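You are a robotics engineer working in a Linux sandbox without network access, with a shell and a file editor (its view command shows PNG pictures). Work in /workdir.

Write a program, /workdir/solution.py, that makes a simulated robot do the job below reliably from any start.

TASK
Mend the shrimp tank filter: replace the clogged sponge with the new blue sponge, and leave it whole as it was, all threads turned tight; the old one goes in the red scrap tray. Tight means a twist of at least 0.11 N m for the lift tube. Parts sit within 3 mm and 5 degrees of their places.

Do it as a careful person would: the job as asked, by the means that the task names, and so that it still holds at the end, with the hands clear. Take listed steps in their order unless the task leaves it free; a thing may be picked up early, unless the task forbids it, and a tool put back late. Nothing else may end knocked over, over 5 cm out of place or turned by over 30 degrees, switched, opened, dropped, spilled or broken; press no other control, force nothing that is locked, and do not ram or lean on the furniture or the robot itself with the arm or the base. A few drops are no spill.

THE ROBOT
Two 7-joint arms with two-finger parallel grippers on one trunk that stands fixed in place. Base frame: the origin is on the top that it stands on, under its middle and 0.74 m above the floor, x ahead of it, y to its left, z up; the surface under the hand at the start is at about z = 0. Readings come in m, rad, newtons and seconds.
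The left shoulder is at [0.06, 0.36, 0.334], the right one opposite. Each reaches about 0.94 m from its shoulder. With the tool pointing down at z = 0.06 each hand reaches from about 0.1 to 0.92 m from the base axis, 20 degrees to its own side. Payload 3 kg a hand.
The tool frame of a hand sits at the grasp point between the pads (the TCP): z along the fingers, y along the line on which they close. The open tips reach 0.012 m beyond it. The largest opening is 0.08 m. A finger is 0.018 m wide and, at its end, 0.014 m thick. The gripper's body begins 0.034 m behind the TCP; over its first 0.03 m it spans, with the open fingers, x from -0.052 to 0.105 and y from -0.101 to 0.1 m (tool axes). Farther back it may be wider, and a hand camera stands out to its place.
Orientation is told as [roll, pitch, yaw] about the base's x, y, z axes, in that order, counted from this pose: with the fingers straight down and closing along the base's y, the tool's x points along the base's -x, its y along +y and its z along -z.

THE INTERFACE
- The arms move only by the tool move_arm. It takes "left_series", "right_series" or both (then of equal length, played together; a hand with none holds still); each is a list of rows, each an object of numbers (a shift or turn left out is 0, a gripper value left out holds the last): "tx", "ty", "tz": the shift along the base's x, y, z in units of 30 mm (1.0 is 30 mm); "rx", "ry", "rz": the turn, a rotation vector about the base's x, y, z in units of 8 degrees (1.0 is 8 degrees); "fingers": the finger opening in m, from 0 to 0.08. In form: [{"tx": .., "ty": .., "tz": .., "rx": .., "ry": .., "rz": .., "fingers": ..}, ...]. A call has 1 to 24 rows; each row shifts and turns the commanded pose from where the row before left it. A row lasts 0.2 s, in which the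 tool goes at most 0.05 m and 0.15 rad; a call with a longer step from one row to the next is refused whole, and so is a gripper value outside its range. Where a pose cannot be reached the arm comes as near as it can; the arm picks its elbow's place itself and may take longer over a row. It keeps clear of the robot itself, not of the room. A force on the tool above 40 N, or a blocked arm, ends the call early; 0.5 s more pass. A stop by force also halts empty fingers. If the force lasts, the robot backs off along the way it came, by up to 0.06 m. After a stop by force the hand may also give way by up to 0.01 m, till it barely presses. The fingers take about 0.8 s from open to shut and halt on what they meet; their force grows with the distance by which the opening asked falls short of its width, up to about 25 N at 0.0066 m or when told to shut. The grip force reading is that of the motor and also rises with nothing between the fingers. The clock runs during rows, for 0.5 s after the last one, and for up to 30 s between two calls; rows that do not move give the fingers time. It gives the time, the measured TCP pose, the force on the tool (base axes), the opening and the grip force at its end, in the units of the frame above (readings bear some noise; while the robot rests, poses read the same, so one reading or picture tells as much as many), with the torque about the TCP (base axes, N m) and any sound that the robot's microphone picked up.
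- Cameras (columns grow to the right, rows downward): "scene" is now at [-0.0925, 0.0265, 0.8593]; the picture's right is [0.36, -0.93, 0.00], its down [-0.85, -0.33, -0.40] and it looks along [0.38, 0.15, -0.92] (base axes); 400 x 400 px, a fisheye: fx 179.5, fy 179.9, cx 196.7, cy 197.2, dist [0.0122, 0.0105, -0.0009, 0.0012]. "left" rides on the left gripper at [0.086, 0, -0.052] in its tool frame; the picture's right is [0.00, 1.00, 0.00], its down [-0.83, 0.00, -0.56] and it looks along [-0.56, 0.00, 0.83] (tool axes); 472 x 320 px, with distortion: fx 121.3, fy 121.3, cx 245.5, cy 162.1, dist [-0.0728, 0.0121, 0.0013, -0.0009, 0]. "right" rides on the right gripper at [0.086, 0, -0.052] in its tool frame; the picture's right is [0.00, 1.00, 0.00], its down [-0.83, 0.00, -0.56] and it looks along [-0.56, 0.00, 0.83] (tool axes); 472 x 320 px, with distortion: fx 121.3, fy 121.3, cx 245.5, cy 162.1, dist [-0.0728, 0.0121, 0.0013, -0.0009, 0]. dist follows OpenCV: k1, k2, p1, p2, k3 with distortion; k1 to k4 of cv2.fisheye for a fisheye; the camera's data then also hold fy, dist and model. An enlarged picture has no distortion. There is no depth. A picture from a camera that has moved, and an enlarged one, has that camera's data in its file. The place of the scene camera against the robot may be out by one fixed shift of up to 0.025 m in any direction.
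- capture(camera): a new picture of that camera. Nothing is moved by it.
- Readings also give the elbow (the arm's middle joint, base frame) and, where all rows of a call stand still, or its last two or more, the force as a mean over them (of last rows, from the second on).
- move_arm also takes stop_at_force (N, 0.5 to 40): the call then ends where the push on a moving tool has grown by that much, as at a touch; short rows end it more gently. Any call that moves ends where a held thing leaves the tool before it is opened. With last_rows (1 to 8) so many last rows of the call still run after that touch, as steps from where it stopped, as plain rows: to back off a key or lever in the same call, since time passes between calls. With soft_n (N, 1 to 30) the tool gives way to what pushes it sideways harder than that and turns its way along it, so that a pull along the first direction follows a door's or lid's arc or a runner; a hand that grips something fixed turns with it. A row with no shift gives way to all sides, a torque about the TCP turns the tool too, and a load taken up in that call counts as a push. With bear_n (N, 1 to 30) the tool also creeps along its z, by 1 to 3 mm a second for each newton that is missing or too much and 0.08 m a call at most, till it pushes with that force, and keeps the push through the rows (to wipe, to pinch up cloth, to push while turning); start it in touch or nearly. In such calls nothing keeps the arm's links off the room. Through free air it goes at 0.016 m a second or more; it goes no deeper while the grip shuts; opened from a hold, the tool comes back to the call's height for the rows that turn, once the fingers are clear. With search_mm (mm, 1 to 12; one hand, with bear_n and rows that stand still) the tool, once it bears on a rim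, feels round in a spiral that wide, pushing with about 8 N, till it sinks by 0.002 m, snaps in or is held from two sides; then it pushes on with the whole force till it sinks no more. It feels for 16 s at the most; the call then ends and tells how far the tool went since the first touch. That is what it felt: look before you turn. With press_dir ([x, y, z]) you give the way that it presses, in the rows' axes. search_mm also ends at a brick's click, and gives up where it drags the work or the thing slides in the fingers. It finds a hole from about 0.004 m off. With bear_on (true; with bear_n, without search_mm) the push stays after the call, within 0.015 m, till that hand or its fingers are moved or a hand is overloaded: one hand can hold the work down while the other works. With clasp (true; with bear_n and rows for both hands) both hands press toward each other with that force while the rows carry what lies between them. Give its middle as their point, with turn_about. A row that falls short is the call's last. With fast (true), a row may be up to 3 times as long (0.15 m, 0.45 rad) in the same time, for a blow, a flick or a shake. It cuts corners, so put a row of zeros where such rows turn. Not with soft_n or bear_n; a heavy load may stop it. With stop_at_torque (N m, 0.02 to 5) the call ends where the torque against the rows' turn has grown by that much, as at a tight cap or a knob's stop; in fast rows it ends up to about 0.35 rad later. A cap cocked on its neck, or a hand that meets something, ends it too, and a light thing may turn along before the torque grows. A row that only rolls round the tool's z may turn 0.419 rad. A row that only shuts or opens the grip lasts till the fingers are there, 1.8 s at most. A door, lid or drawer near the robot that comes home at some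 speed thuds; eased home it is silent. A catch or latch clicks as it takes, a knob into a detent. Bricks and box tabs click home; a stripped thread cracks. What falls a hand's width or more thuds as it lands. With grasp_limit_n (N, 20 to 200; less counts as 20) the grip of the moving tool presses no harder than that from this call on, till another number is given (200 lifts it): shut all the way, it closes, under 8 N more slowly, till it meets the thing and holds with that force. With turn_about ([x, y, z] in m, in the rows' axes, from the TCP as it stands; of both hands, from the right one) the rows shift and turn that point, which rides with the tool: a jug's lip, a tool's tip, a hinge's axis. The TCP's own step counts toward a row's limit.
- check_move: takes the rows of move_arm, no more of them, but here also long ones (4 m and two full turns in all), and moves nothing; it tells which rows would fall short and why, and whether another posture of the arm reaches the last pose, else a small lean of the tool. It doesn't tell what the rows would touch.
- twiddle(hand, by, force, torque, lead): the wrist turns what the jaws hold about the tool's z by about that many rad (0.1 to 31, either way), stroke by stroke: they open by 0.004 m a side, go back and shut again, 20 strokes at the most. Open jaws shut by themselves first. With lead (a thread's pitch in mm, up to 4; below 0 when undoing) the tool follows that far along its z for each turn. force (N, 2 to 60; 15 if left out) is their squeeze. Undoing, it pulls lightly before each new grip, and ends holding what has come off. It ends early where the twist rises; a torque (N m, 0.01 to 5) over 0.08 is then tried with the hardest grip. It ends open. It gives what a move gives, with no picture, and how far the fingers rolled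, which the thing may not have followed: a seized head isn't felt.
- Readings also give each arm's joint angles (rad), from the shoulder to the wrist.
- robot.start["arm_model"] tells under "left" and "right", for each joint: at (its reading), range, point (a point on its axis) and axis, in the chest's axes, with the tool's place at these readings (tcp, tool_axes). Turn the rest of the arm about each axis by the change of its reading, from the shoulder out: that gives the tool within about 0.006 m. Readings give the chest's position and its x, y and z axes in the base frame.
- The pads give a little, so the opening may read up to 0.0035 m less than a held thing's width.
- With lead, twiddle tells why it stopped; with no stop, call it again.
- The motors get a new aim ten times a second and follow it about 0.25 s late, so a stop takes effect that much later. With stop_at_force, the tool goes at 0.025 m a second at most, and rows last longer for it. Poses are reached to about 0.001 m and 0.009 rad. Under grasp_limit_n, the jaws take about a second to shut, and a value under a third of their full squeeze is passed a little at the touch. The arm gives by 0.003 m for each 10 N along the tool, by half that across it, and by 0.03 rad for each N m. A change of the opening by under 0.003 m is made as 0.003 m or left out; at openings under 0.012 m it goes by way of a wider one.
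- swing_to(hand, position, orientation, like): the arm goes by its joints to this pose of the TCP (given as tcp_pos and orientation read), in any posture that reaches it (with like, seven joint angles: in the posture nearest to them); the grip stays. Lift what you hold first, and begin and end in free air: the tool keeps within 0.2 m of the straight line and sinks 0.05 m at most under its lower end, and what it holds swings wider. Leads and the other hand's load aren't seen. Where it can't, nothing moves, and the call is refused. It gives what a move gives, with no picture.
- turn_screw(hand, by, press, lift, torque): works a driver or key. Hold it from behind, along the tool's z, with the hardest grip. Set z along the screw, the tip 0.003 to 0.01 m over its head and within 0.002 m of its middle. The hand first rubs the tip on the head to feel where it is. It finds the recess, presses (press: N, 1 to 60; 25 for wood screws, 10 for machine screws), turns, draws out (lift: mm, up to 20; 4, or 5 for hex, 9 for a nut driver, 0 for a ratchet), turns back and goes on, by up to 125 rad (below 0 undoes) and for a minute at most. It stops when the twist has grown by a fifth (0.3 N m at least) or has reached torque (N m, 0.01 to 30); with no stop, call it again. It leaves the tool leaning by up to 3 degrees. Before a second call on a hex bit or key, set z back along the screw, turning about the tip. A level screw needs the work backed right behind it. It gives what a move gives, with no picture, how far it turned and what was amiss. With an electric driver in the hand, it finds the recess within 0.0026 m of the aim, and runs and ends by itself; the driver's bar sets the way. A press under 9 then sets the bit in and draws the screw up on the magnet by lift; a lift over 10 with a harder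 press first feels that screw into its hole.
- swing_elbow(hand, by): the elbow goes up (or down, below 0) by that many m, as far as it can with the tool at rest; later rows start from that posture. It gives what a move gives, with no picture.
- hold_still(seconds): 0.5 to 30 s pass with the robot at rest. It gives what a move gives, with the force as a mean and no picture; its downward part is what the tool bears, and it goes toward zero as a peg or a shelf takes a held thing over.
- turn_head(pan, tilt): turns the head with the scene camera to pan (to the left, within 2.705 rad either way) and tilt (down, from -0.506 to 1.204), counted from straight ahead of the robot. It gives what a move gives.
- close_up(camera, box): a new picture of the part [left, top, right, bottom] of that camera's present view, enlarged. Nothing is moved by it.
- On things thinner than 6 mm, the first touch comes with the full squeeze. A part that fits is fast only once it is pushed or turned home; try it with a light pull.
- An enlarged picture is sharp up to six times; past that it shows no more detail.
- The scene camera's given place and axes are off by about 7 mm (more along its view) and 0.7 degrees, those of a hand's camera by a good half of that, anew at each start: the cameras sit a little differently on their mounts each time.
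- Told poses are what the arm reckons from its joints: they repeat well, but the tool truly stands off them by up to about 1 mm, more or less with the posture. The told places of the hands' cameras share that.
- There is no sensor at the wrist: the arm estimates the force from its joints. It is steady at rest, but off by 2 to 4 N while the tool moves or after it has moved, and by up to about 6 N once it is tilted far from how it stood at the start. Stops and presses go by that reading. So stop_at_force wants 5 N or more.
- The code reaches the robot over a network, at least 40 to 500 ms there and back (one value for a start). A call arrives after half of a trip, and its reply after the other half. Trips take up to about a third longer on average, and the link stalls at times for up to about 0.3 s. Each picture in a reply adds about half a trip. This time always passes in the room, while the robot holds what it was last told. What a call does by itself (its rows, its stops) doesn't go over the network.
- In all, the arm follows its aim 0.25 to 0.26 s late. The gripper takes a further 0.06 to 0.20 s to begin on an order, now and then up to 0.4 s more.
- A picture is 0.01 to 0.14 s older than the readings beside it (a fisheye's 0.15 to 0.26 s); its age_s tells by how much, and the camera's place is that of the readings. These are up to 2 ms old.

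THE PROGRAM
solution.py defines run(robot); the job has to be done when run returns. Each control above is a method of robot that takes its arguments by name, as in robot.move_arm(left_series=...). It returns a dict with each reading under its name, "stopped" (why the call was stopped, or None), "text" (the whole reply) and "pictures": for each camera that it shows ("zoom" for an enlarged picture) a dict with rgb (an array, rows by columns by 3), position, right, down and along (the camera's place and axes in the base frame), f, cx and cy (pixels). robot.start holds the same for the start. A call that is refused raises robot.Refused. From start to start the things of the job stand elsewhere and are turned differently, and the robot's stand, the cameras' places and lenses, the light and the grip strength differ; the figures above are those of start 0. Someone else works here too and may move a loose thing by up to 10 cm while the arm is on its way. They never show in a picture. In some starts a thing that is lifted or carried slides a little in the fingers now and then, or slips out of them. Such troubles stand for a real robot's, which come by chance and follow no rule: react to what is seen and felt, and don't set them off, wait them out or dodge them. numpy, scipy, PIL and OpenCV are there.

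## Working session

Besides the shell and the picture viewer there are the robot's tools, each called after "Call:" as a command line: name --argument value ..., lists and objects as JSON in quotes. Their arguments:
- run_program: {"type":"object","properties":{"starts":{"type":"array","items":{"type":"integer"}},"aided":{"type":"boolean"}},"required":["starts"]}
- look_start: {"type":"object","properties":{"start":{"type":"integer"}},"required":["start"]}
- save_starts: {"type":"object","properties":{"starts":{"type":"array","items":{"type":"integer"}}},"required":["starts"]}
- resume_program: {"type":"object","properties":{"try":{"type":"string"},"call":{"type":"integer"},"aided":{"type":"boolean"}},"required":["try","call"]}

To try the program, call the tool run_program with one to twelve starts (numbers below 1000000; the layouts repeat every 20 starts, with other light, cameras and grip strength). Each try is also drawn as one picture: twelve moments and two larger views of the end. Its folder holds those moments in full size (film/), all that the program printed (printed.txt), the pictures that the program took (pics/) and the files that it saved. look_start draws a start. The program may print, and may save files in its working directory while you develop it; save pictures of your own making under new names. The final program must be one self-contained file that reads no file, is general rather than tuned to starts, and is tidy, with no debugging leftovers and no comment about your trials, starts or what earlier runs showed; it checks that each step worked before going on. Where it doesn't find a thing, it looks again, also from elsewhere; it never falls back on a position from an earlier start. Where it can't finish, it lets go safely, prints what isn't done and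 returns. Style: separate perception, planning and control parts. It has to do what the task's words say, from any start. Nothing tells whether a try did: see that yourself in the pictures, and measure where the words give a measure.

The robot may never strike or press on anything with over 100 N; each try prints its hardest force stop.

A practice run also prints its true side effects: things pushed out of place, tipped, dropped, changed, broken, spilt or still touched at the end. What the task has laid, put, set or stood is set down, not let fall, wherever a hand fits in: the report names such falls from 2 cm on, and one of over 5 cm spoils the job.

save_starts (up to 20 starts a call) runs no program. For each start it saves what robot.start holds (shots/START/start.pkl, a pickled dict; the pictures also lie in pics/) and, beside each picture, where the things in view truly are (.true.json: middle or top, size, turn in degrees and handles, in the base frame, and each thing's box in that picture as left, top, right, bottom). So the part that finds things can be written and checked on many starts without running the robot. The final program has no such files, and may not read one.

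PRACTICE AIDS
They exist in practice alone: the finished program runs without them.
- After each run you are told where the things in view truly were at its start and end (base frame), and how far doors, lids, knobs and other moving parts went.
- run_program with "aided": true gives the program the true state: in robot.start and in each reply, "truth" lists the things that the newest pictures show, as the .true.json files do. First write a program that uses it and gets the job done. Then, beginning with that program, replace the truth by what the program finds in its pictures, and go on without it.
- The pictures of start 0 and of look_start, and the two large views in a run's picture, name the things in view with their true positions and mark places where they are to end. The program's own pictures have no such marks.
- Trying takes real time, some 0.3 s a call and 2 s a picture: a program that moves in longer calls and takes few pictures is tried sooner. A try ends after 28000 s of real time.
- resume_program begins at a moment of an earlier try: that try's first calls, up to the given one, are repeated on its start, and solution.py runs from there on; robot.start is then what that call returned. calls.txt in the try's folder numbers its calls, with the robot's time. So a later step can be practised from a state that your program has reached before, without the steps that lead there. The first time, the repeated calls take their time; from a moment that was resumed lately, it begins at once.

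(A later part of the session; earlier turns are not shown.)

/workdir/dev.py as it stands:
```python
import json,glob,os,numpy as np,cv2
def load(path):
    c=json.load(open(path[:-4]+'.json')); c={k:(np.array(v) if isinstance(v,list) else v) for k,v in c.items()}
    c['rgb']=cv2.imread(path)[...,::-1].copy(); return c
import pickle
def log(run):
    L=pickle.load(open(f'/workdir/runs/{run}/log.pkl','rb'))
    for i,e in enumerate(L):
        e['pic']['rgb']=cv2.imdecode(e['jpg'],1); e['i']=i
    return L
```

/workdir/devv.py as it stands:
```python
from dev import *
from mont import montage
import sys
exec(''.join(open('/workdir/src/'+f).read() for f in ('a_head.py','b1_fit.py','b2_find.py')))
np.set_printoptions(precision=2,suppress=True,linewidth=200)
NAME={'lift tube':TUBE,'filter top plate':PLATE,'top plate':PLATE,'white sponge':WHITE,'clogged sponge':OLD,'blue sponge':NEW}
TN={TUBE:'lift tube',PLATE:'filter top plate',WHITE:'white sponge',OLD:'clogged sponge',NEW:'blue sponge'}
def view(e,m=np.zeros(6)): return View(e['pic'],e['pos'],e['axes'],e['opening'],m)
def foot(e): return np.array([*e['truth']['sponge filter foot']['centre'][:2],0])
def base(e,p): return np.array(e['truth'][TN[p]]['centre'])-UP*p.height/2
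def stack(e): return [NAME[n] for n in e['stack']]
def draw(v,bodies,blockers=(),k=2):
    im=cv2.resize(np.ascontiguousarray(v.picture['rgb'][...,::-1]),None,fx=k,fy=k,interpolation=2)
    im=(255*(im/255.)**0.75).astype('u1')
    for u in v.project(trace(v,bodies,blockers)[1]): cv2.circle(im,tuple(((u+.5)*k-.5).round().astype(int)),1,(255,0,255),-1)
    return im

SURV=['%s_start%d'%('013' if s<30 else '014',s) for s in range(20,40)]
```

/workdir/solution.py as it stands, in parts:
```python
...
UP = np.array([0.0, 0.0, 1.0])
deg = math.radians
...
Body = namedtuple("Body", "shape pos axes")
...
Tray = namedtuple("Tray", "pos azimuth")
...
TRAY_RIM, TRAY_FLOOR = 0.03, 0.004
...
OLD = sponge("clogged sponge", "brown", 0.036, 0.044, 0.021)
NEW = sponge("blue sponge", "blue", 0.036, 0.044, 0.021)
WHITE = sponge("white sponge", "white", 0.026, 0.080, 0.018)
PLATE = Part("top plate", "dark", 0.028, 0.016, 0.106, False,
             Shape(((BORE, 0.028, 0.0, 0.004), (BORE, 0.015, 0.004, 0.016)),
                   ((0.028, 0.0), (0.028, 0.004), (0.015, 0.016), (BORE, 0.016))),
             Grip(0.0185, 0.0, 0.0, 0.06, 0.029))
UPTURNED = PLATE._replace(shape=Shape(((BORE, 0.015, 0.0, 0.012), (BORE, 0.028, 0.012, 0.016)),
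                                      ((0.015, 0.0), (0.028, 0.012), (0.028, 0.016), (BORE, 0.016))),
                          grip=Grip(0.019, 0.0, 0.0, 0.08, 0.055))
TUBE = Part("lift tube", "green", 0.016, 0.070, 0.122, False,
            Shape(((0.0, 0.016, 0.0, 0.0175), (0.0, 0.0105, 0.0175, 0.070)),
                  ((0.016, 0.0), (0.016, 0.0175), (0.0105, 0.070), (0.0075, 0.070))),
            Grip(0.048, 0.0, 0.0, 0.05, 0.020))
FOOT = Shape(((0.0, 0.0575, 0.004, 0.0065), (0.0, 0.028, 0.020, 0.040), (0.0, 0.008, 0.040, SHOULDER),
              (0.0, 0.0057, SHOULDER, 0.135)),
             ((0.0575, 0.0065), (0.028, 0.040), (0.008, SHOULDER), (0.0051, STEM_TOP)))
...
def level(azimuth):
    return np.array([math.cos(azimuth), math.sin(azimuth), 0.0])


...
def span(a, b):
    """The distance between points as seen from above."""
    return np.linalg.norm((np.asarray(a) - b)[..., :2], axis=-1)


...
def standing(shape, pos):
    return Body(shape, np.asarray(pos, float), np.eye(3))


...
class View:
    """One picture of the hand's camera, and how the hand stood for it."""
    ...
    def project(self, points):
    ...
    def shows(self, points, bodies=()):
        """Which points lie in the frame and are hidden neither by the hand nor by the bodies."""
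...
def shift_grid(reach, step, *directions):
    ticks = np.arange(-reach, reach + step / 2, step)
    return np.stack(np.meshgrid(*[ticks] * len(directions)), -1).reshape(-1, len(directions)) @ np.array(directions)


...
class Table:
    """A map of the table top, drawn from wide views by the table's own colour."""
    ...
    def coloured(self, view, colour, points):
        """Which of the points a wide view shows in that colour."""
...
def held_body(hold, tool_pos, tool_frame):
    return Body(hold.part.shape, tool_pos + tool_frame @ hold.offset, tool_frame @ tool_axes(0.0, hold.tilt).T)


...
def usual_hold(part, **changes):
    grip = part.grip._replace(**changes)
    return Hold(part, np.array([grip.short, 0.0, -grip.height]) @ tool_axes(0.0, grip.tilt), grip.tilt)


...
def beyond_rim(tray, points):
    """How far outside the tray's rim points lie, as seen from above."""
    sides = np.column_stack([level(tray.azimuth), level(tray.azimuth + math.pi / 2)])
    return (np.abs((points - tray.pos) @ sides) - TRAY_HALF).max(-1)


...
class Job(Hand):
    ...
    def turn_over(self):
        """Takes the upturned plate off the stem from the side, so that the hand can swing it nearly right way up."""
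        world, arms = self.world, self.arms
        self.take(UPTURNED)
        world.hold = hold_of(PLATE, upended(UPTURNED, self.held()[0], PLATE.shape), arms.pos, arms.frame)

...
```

```bash
cd /workdir && grep -E "==|!!|STOP|DROP|MOVED" runs/032_start66/trace.txt | cut -c1-220 | head -120
```

```text
   0    0.0 == survey 
  17   19.1 == calibrate 
  46   43.1 == MOVED filter [36.6 -0.3  0. ]
  46   43.1 == unscrew 
  64   51.4  !! Setback('the filter is not where it was')
  64   51.4 == back_off 
  66   53.6 == search 
  71   54.8 == unscrew 
 149  143.7 == park lift tube
 160  163.5  STOP move_arm {'stop_at_force': 6} stopped in row 8 (right hand): the force on the tool changed by as muc [0.3953, 0.1503, 0.048] [-0.1, 0.4, 1.7]
 164  167.0 == take top plate 
 178  181.6 == park top plate
 187  195.2  STOP move_arm {'stop_at_force': 6} stopped in row 8 (right hand): the force on the tool changed by as muc [0.2594, -0.0594, 0.0186] [-0.7, 1.1, 0.8]
 191  198.6 == take white sponge 
 204  218.0   STOP move_arm {} stopped in row 1 (right hand): the held thing left the tool; the comma [0.1731, 0.207, 0.1487] [-2.4, 0.7, 2.2]
 209  221.7 == park white sponge
 222  239.0 == take clogged sponge 
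 241  261.3 == scrap clogged sponge
 254  279.4 == take blue sponge 
 268  292.5 == mount blue sponge
 291  316.9   STOP move_arm {'stop_at_force': 8} stopped in row 3 (right hand): the force on the tool changed by as muc [0.1726, 0.208, 0.0715] [-2.8, 1.4, 1.5]
 295  320.8 == take white sponge 
 302  327.8  !! Setback('the white sponge has moved')
 302  327.8 == back_off 
 305  331.6 == take white sponge 
 317  343.1  STOP move_arm {} stopped in row 3 (right hand): the held thing left the tool; the comma [0.5255, 0.2415, 0.0377] [-2.9, 0.7, 2.3]
 323  345.7 == mount white sponge
 347  371.8 == take top plate 
 363  387.9 == MOVED filter [ 20.8 -47.7   0. ]
 363  387.9 == mount top plate
 371  396.1  !! Setback('the filter is not where it was')
 371  396.1 == back_off top plate
 373  397.8 == search top plate
 378  400.1 == mount top plate
 396  418.1 == MOVED part [48.6 47.4  0. ]
 396  418.1 == take lift tube 
 398  421.6   STOP move_arm {} stopped in row 12 (right hand): the force on the tool passed its limit [0.3726, 0.2009, 0.1153] [-1.2, 0.9, -0.6]
 398  421.6  !! Setback('the hand met something')
 398  421.6 == back_off 
 400  423.5 == take lift tube 
 405  426.8  !! Setback('the lift tube is not where it was')
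 405  426.8 == back_off 
 407  429.9 == search 
 412  432.3 == take lift tube 
 427  446.7 == mount lift tube
 437  460.1  == DROP lift tube stem at [164.5 192.8 202.6] r 0.018 [[0.334, 0.017, 0.014] y-26 t96]
 438  460.1  !! Setback('the lift tube has slipped from the hand')
 438  460.1 == back_off 
 441  463.4 == search 
 446  464.6 == take lift tube 
 446  464.6  == drag_clear
 467  496.8 == search 
 472  499.6 == take lift tube 
 480  510.3  STOP move_arm {'stop_at_force': 8} stopped in row 2 (right hand): the force on the tool changed by as muc [0.2405, 0.0593, 0.0431] [-4.1, 0.3, 2.5]
 480  510.3  !! Setback('the hand met something on its way down')
 480  510.3 == back_off 
 483  513.8 == take lift tube 
 490  519.9  STOP move_arm {'stop_at_force': 8} stopped in row 2 (right hand): the force on the tool changed by as muc [0.2408, 0.0602, 0.0427] [-4.6, 0.6, 3.7]
 490  519.9  !! Setback('the hand met something on its way down')
 490  519.9 == back_off 
 493  523.4 == take lift tube 
 500  529.6  STOP move_arm {'stop_at_force': 8} stopped in row 2 (right hand): the force on the tool changed by as muc [0.2407, 0.0603, 0.0433] [-4.2, 0.2, 3.7]
 500  529.6  !! Setback('the hand met something on its way down')
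 500  529.6 == back_off 
 503  533.3 == take lift tube 
 510  539.4  STOP move_arm {'stop_at_force': 8} stopped in row 2 (right hand): the force on the tool changed by as muc [0.2408, 0.0616, 0.043] [-4.3, 0.1, 3.9]
 510  539.4  !! Setback('the hand met something on its way down')
 510  539.4 == back_off 
 513  542.9 == take lift tube 
 520  549.0  STOP move_arm {'stop_at_force': 8} stopped in row 2 (right hand): the force on the tool changed by as muc [0.2418, 0.0609, 0.0429] [-3.4, -0.1, 4.9]
 520  549.0  !! Setback('the hand met something on its way down')
 520  549.0 == back_off 
 523  552.6 == take lift tube 
 530  558.6  STOP move_arm {'stop_at_force': 8} stopped in row 2 (right hand): the force on the tool changed by as muc [0.2407, 0.0617, 0.0434] [-4.3, 0.6, 2.5]
 530  558.6  !! Setback('the hand met something on its way down')
 530  558.6 == back_off 
 533  562.1 == take lift tube 
 540  568.4  STOP move_arm {'stop_at_force': 8} stopped in row 2 (right hand): the force on the tool changed by as muc [0.2414, 0.0615, 0.0429] [-2.5, -0.1, 1.4]
 540  568.4  !! Setback('the hand met something on its way down')
 540  568.4 == back_off 
 543  571.9 == take lift tube 
 550  578.1  STOP move_arm {'stop_at_force': 8} stopped in row 2 (right hand): the force on the tool changed by as muc [0.2422, 0.062, 0.0429] [-3.6, -0.2, 4.5]
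 550  578.1  !! Setback('the hand met something on its way down')
 550  578.1 == back_off 
 553  581.6 == take lift tube 
 562  589.4  STOP move_arm {'stop_at_force': 8} stopped in row 2 (right hand): the force on the tool changed by as muc [0.2421, 0.0617, 0.0423] [-3.8, 1.1, 3.4]
 562  589.4  !! Setback('the hand met something on its way down')
 562  589.4 == give_up 
```

```bash
cd /workdir && ls runs/032_start66 runs/032_start66/film && cat > t_leaf.py <<'E'
import pickle, zlib, solution as S, cv2
from solution import *
from dev import log
run='032_start66'
sts=pickle.load(open(f'runs/{run}/states.pkl','rb'))
st = pickle.loads(zlib.decompress(sts[396]))
L=log(run)
for e in L:
    if 'sponge filter leaflet' in e['fresh'] and e['n'] in range(0,30) : print(e['n'], e['truth']['sponge filter leaflet']); break
last=None
for e in L:
    t=e['truth'].get('sponge filter leaflet')
    if t and t['centre']!=last: print(e['n'], t['centre'], t['yaw'], t['tilt'], t.get('size')); last=t['centre']
print(st['aim'], st['w'], st['loose'].keys())
room=st['room']/1000
im=cv2.cvtColor(np.clip(128+room*800,0,255).astype('u1'),cv2.COLOR_GRAY2BGR)
im[(room>0)&(room<0.006)]=(0,0,255)
im[st['bare']]=im[st['bare']]*[0.6,1,0.6]
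k=4
im=cv2.resize(im,None,fx=k,fy=k,interpolation=0)
def px(p): return (int((p[1]+0.6)/0.005*k), int((p[0]+0.1)/0.005*k))
t=L[0]['truth']['sponge filter leaflet']; c=np.array(t['centre']); a=deg(t['yaw'])
pts=[c+s1*t['size'][0]/2*level(a)+s2*t['size'][1]/2*level(a+math.pi/2) for s1,s2 in ((1,1),(1,-1),(-1,-1),(-1,1))]
cv2.polylines(im,[np.array([px(p) for p in pts])],True,(255,0,0),1)
cv2.circle(im,px([0.3726,0.2009]),4,(0,255,255),-1); cv2.circle(im,px(st['w']['filter']),46,(255,255,0),1)
cv2.imwrite('m.png',im[::-1,::-1])
E
python3 t_leaf.py
```

```text
runs/032_start66:
calls.txt
film
film.png
log.pkl
map.png
pics
printed.txt
solution.py
states.pkl
trace.txt

runs/032_start66/film:
00_0s.png
01_27s.png
02_52s.png
03_87s.png
04_113s.png
05_146s.png
06_182s.png
07_228s.png
08_284s.png
09_392s.png
10_485s.png
11_593s.png
5 {'name': 'sponge filter leaflet', 'centre': [0.262, 0.446, 0.133], 'size': [0.42, 0.193, 0.265], 'yaw': -56.0, 'tilt': 0, 'foot_top_z': [0.0, 0.265]}
5 [0.262, 0.446, 0.133] -56.0 0 [0.42, 0.193, 0.265]
404 [0.286, 0.458, 0.133] -49.0 0 [0.42, 0.193, 0.265]
(array([0.2, 0.2, 0.2]), np.float64(2.9475726534764615), np.float64(-0.0040000499999874916)) {'mapped': True, 'filter': array([0.2, 0.2, 0. ]), 'filter_moved': False, 'tube_rise': np.float64(0.009), 'tight': False, 'laid_in_tray': np.True_} dict_keys(['lift tube', 'clogged sponge'])
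```

View /workdir/m.png

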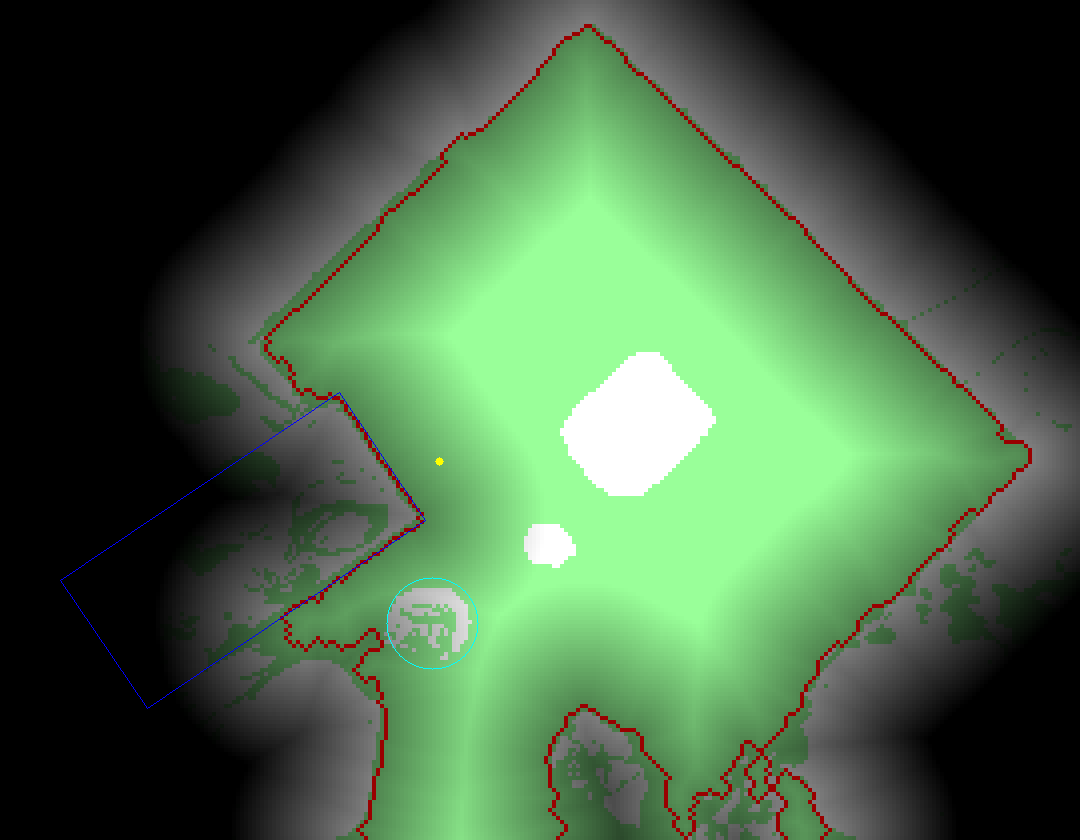

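View /workdir/runs/032_start66/film.png

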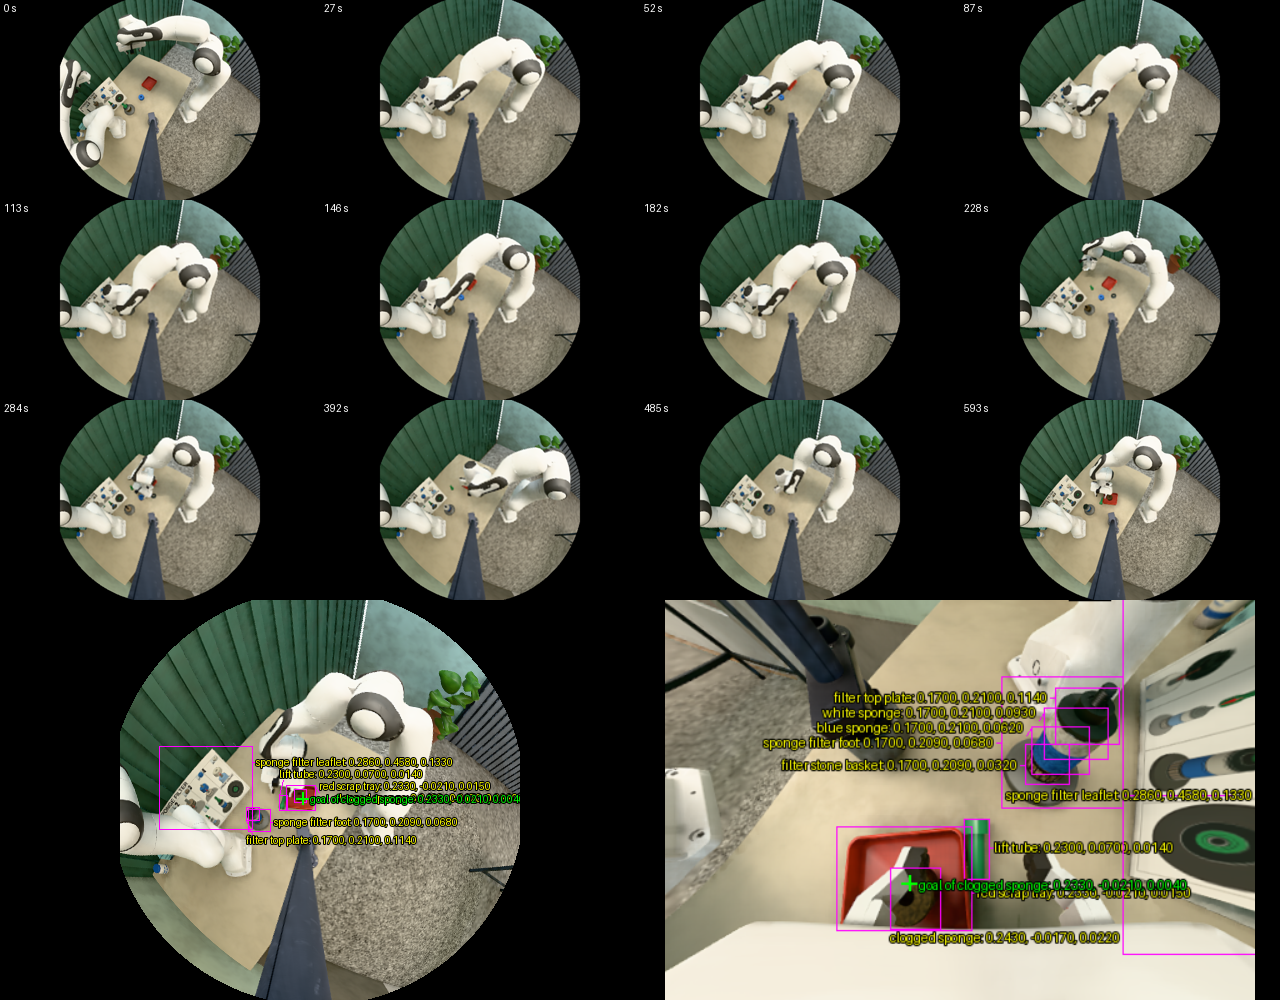

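```bash
cd /workdir && cat > t_leaf2.py <<'E'
from devv import *
for r in SURV:
    L=log(r); t=L[-1]['truth']
    l=t.get('sponge filter leaflet')
    if not l: print(r,'none'); continue
    a=deg(l['yaw']); A=np.column_stack([level(a),level(a+math.pi/2)]); c=np.array(l['centre'])
    f=lambda n:(np.array(L[0]['truth'].get(n,t[n])['centre'])-c)@A
    print(r,l['centre'][:2],l['yaw'],l['size'],'filter',f('sponge filter foot'),'tray',f('red scrap tray'),'blue',f('blue sponge'), [k for k in t if k not in TN.values() and 'filter' not in k and 'tray' not in k])
E
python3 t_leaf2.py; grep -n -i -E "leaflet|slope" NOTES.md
```

```text
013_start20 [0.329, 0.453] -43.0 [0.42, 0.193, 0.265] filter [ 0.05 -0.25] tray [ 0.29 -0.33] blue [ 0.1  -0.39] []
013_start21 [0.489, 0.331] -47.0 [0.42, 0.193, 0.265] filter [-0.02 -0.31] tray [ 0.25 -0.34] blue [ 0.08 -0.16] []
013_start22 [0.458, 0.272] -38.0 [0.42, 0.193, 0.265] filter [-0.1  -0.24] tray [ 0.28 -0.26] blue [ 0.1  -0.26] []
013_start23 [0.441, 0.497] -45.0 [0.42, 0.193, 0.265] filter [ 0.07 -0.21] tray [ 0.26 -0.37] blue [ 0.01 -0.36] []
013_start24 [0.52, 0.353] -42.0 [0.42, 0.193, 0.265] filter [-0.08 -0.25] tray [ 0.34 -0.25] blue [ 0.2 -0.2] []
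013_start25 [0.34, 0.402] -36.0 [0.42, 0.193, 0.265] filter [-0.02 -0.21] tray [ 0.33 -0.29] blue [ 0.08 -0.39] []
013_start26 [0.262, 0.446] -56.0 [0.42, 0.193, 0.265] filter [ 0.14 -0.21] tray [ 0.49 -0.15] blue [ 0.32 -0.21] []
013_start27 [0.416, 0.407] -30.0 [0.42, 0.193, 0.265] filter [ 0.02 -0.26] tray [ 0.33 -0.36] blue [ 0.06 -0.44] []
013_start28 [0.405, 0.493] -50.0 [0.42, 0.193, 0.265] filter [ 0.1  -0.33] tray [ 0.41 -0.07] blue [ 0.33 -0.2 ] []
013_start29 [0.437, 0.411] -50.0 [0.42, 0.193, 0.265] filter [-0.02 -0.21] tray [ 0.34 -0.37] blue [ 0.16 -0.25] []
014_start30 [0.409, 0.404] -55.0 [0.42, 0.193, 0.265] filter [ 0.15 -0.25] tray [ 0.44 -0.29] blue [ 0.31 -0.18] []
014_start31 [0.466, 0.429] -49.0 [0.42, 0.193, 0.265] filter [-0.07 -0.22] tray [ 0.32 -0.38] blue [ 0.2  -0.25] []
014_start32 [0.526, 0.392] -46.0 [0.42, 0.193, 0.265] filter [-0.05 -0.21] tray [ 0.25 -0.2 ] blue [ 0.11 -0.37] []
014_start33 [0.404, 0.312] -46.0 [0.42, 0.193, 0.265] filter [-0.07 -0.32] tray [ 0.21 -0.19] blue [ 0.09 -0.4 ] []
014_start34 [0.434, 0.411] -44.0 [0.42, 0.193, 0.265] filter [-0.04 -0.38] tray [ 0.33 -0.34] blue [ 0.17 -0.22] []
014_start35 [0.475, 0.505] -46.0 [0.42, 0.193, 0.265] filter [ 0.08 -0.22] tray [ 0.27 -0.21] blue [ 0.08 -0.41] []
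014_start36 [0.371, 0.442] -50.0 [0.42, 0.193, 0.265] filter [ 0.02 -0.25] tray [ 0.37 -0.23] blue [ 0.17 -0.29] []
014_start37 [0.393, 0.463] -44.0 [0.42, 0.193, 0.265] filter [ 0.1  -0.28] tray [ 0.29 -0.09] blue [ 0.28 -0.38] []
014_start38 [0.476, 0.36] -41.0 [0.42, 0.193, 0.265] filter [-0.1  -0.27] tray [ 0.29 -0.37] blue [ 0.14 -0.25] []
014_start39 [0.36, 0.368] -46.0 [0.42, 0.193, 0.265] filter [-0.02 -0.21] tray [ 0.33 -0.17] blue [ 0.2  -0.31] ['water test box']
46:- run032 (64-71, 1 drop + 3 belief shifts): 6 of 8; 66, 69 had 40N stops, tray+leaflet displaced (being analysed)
```

```bash
cd /workdir && cat > t_leaf3.py <<'E'
from devv import *
ims=[]
for r,k in (('013_start26',0),('013_start26',2),('013_start28',0),('014_start39',0)):
    L=log(r); W=[e for e in L if e['pic'].get('dist') is not None]; e=W[k]; v=view(e); l=L[-1]['truth']['sponge filter leaflet']
    a=deg(l['yaw']); A=np.column_stack([level(a),level(a+math.pi/2),UP]); c=np.array(l['centre'])*[1,1,0]
    im=cv2.resize(np.ascontiguousarray(e['pic']['rgb'][...,::-1]),None,fx=2,fy=2,interpolation=2)
    for y,z,col in ((-.0965,0,(255,0,0)),(0,.265,(0,0,255)),(.036,.265,(0,255,255)),(.0965,.265,(0,255,0))):
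        P=np.vstack([np.linspace([-.21,y,z],[.21,y,z],30),np.linspace([.21,y,z],[.21,-.0965,0],30)])
        for u in v.project(c+P@A.T): cv2.circle(im,tuple((u*2).astype(int)),1,col,-1)
    ims.append(im)
    if 'water test box' in L[-1]['truth']: print(L[-1]['truth']['water test box'])
cv2.imwrite('m.png',np.vstack([np.hstack(ims[:2]),np.hstack(ims[2:])]))
E
python3 t_leaf3.py
cat > t_tray.py <<'E'
import glob, pickle, zlib
from dev import *
from solution import *
PN={p.name:p for p in (OLD,NEW,WHITE,PLATE,TUBE)}; PN['upturned']=UPTURNED
T=Table(); rng=np.random.default_rng(0)
def wrong(wide,tray,bodies):
    points = tray.pos + shift_grid(0.12, 0.005, level(tray.azimuth), level(tray.azimuth + math.pi / 2))
    points = points[wide.shows(points+UP*TRAY_FLOOR, bodies)]
    out = beyond_rim(tray, points)
    if not len(points): return 0,0
    red = T.coloured(wide,"red",points+UP*TRAY_FLOOR) & T.coloured(wide,"red", points+UP*TRAY_RIM)
    bare = T.coloured(wide,"bare",points + UP*TRAY_FLOOR)
    return int((red & (out > 0.006)).sum()), int((bare & (out < -0.006)).sum())
res=[]
for run in sorted(glob.glob('runs/02[67]_*')+glob.glob('runs/032_*')):
    run=run[5:]; L=log(run); sts=pickle.load(open(f'runs/{run}/states.pkl','rb'))
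    st=pickle.loads(zlib.decompress(sts[sorted(sts)[2]])); tray=Tray(*st['tray']); t0=None
    row=[]
    for e in L:
        t=e['truth'].get('red scrap tray')
        if t and t0 is None: t0=t['centre']
        if not e['tag'].endswith('review') or e['pic'].get('dist') is None or span(t['centre'],t0)>0.003: continue
        wide=View(e['pic'],e['pos'],e['axes'],e['opening'],e['mount'])
        bodies=[standing(FOOT,e['filter'])]+[standing(PN[n].shape,e['filter']+UP*PN[n].seat) for n in e['stack']]+[Body(PN[n].shape,*v) for n,v in e['loose'].items()]
        if e['held']: bodies.append(held_body(usual_hold(PN[e['held']]),e['pos'],e['axes']))
        w=wrong(wide,tray,bodies); row.append(w)
        if e['tag'].startswith('scrap'):
            print('  scrap',w,[ [sum(wrong(wide,tray._replace(pos=tray.pos+d*level(deg(a))),bodies)) for a in range(0,360,45)] for d in (0.012,0.025,0.06)])
    print(run,[w for w in row if sum(w)],len(row))
E
python3 t_tray.py
```

```text
  scrap (0, 0) [[14, 0, 0, 0, 7, 8, 21, 22], [55, 20, 8, 21, 18, 38, 61, 89], [131, 157, 210, 168, 220, 164, 132, 92]]
  scrap (0, 0) [[18, 0, 0, 0, 7, 8, 26, 22], [58, 20, 8, 21, 19, 37, 64, 85], [125, 154, 210, 168, 216, 162, 126, 79]]
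  scrap (0, 0) [[18, 0, 0, 0, 6, 8, 24, 22], [59, 24, 8, 21, 14, 37, 64, 86], [131, 167, 218, 168, 217, 161, 138, 83]]
026_start46 [] 8
  scrap (0, 0) [[21, 0, 0, 0, 0, 12, 17, 30], [76, 36, 23, 0, 24, 45, 62, 78], [183, 221, 232, 147, 209, 212, 186, 126]]
026_start47 [] 10
026_start49 [] 11
  scrap (0, 0) [[0, 0, 4, 0, 0, 0, 6, 0], [76, 57, 14, 14, 50, 33, 27, 25], [119, 116, 181, 212, 220, 239, 146, 126]]
026_start50 [] 7
  scrap (0, 0) [[0, 0, 0, 0, 11, 0, 25, 22], [20, 18, 25, 13, 36, 71, 85, 78], [165, 214, 206, 255, 204, 201, 171, 166]]
026_start51 [] 18
  scrap (0, 0) [[0, 0, 5, 10, 34, 52, 50, 0], [19, 0, 37, 83, 130, 118, 95, 39], [129, 185, 224, 241, 289, 137, 157, 95]]
026_start52 [] 20
026_start53 [] 0
026_start54 [] 13
  scrap (0, 0) [[20, 0, 0, 0, 0, 11, 10, 20], [63, 24, 24, 0, 11, 61, 65, 67], [179, 179, 188, 126, 192, 274, 233, 167]]
027_start55 [] 17
  scrap (0, 0) [[0, 0, 0, 0, 0, 8, 0, 0], [6, 8, 21, 50, 19, 38, 39, 44], [99, 149, 150, 144, 205, 103, 72, 77]]
027_start57 [(2, 0)] 7
  scrap (0, 0) [[0, 2, 0, 4, 3, 24, 10, 0], [47, 13, 10, 35, 56, 74, 73, 62], [137, 229, 244, 212, 259, 138, 137, 83]]
027_start58 [] 18
  scrap (0, 0) [[0, 0, 25, 26, 10, 12, 7, 0], [7, 17, 75, 100, 83, 51, 12, 25], [118, 143, 267, 286, 293, 179, 144, 123]]
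027_start59 [(21, 1), (22, 1), (3, 1)] 20
  scrap (0, 0) [[11, 0, 20, 0, 0, 0, 0, 11], [51, 72, 81, 45, 27, 36, 48, 32], [170, 197, 178, 174, 172, 211, 226, 274]]
027_start60 [] 21
  scrap (0, 0) [[0, 0, 0, 12, 22, 24, 24, 20], [18, 12, 23, 32, 50, 66, 72, 66], [131, 140, 196, 243, 197, 156, 113, 100]]
027_start61 [] 10
  scrap (0, 0) [[0, 0, 0, 2, 46, 38, 34, 0], [6, 8, 24, 71, 88, 92, 75, 36], [177, 194, 210, 253, 277, 137, 113, 75]]
027_start62 [(0, 1), (0, 1), (0, 1), (0, 1)] 21
  scrap (0, 0) [[8, 0, 0, 0, 7, 0, 24, 5], [20, 18, 0, 8, 17, 41, 60, 69], [128, 167, 121, 145, 148, 118, 85, 92]]
027_start63 [] 17
  scrap (0, 0) [[0, 0, 0, 0, 22, 23, 11, 0], [18, 30, 21, 54, 51, 44, 45, 42], [151, 197, 212, 204, 268, 205, 93, 72]]
032_start64 [] 7
  scrap (0, 0) [[16, 15, 0, 0, 1, 12, 16, 21], [100, 80, 57, 27, 38, 49, 72, 89], [303, 262, 238, 104, 219, 218, 217, 243]]
  scrap (0, 0) [[16, 14, 0, 0, 0, 12, 17, 21], [97, 80, 55, 26, 39, 54, 75, 89], [302, 281, 238, 108, 224, 238, 222, 251]]
032_start65 [] 23
  scrap (0, 0) [[8, 14, 8, 0, 0, 0, 0, 0], [36, 60, 51, 56, 30, 13, 21, 44], [163, 226, 287, 205, 211, 144, 130, 124]]
032_start66 [] 18
  scrap (0, 0) [[0, 0, 0, 0, 26, 51, 27, 0], [39, 6, 5, 38, 77, 83, 83, 65], [167, 217, 209, 185, 250, 142, 156, 96]]
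032_start67 [] 18
  scrap (0, 0) [[24, 50, 25, 9, 0, 0, 0, 0], [103, 108, 95, 33, 24, 59, 46, 66], [302, 301, 280, 102, 206, 310, 300, 230]]
032_start68 [] 23
  scrap (0, 0) [[0, 0, 0, 5, 0, 21, 6, 7], [58, 23, 27, 55, 57, 93, 86, 80], [285, 206, 261, 331, 395, 299, 279, 254]]
032_start69 [] 8
  scrap (0, 0) [[0, 0, 21, 21, 7, 5, 0, 0], [11, 33, 72, 75, 46, 25, 25, 22], [83, 187, 216, 236, 194, 102, 64, 63]]
032_start70 [] 7
  scrap (0, 0) [[12, 0, 0, 0, 0, 0, 25, 0], [41, 31, 25, 7, 21, 48, 80, 90], [135, 226, 208, 222, 213, 230, 183, 194]]
032_start71 [] 24Traceback (most recent call last):
  File "/workdir/t_leaf3.py", line 4, in <module>
    L=log(r); W=[e for e in L if e['pic'].get('dist') is not None]; e=W[k]; v=view(e); l=L[-1]['truth']['sponge filter leaflet']
                                                                      ~^^^
IndexError: list index out of range
```

```bash
cd /workdir && sed -i "s/(('013_start26',0),('013_start26',2),('013_start28',0),('014_start39',0))/(('032_start66',0),('032_start66',2),('032_start68',0),('027_start59',0))/" t_leaf3.py && python3 t_leaf3.py; python3 - <<'E'
from dev import *
L=log('027_start59'); last=None
for e in L:
    t=e['truth'].get('red scrap tray')
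    if t and (t['centre'],t['yaw'])!=last: last=(t['centre'],t['yaw']); print(e['n'],e['tag'],last)
E
```

```text
{'name': 'water test box', 'centre': [0.142, 0.721, 0.05], 'size': [0.07, 0.035, 0.1], 'yaw': -50.0, 'tilt': 0, 'foot_top_z': [0.0, 0.1]}
5 survey ([0.467, 0.011, 0.015], 38.0)
```

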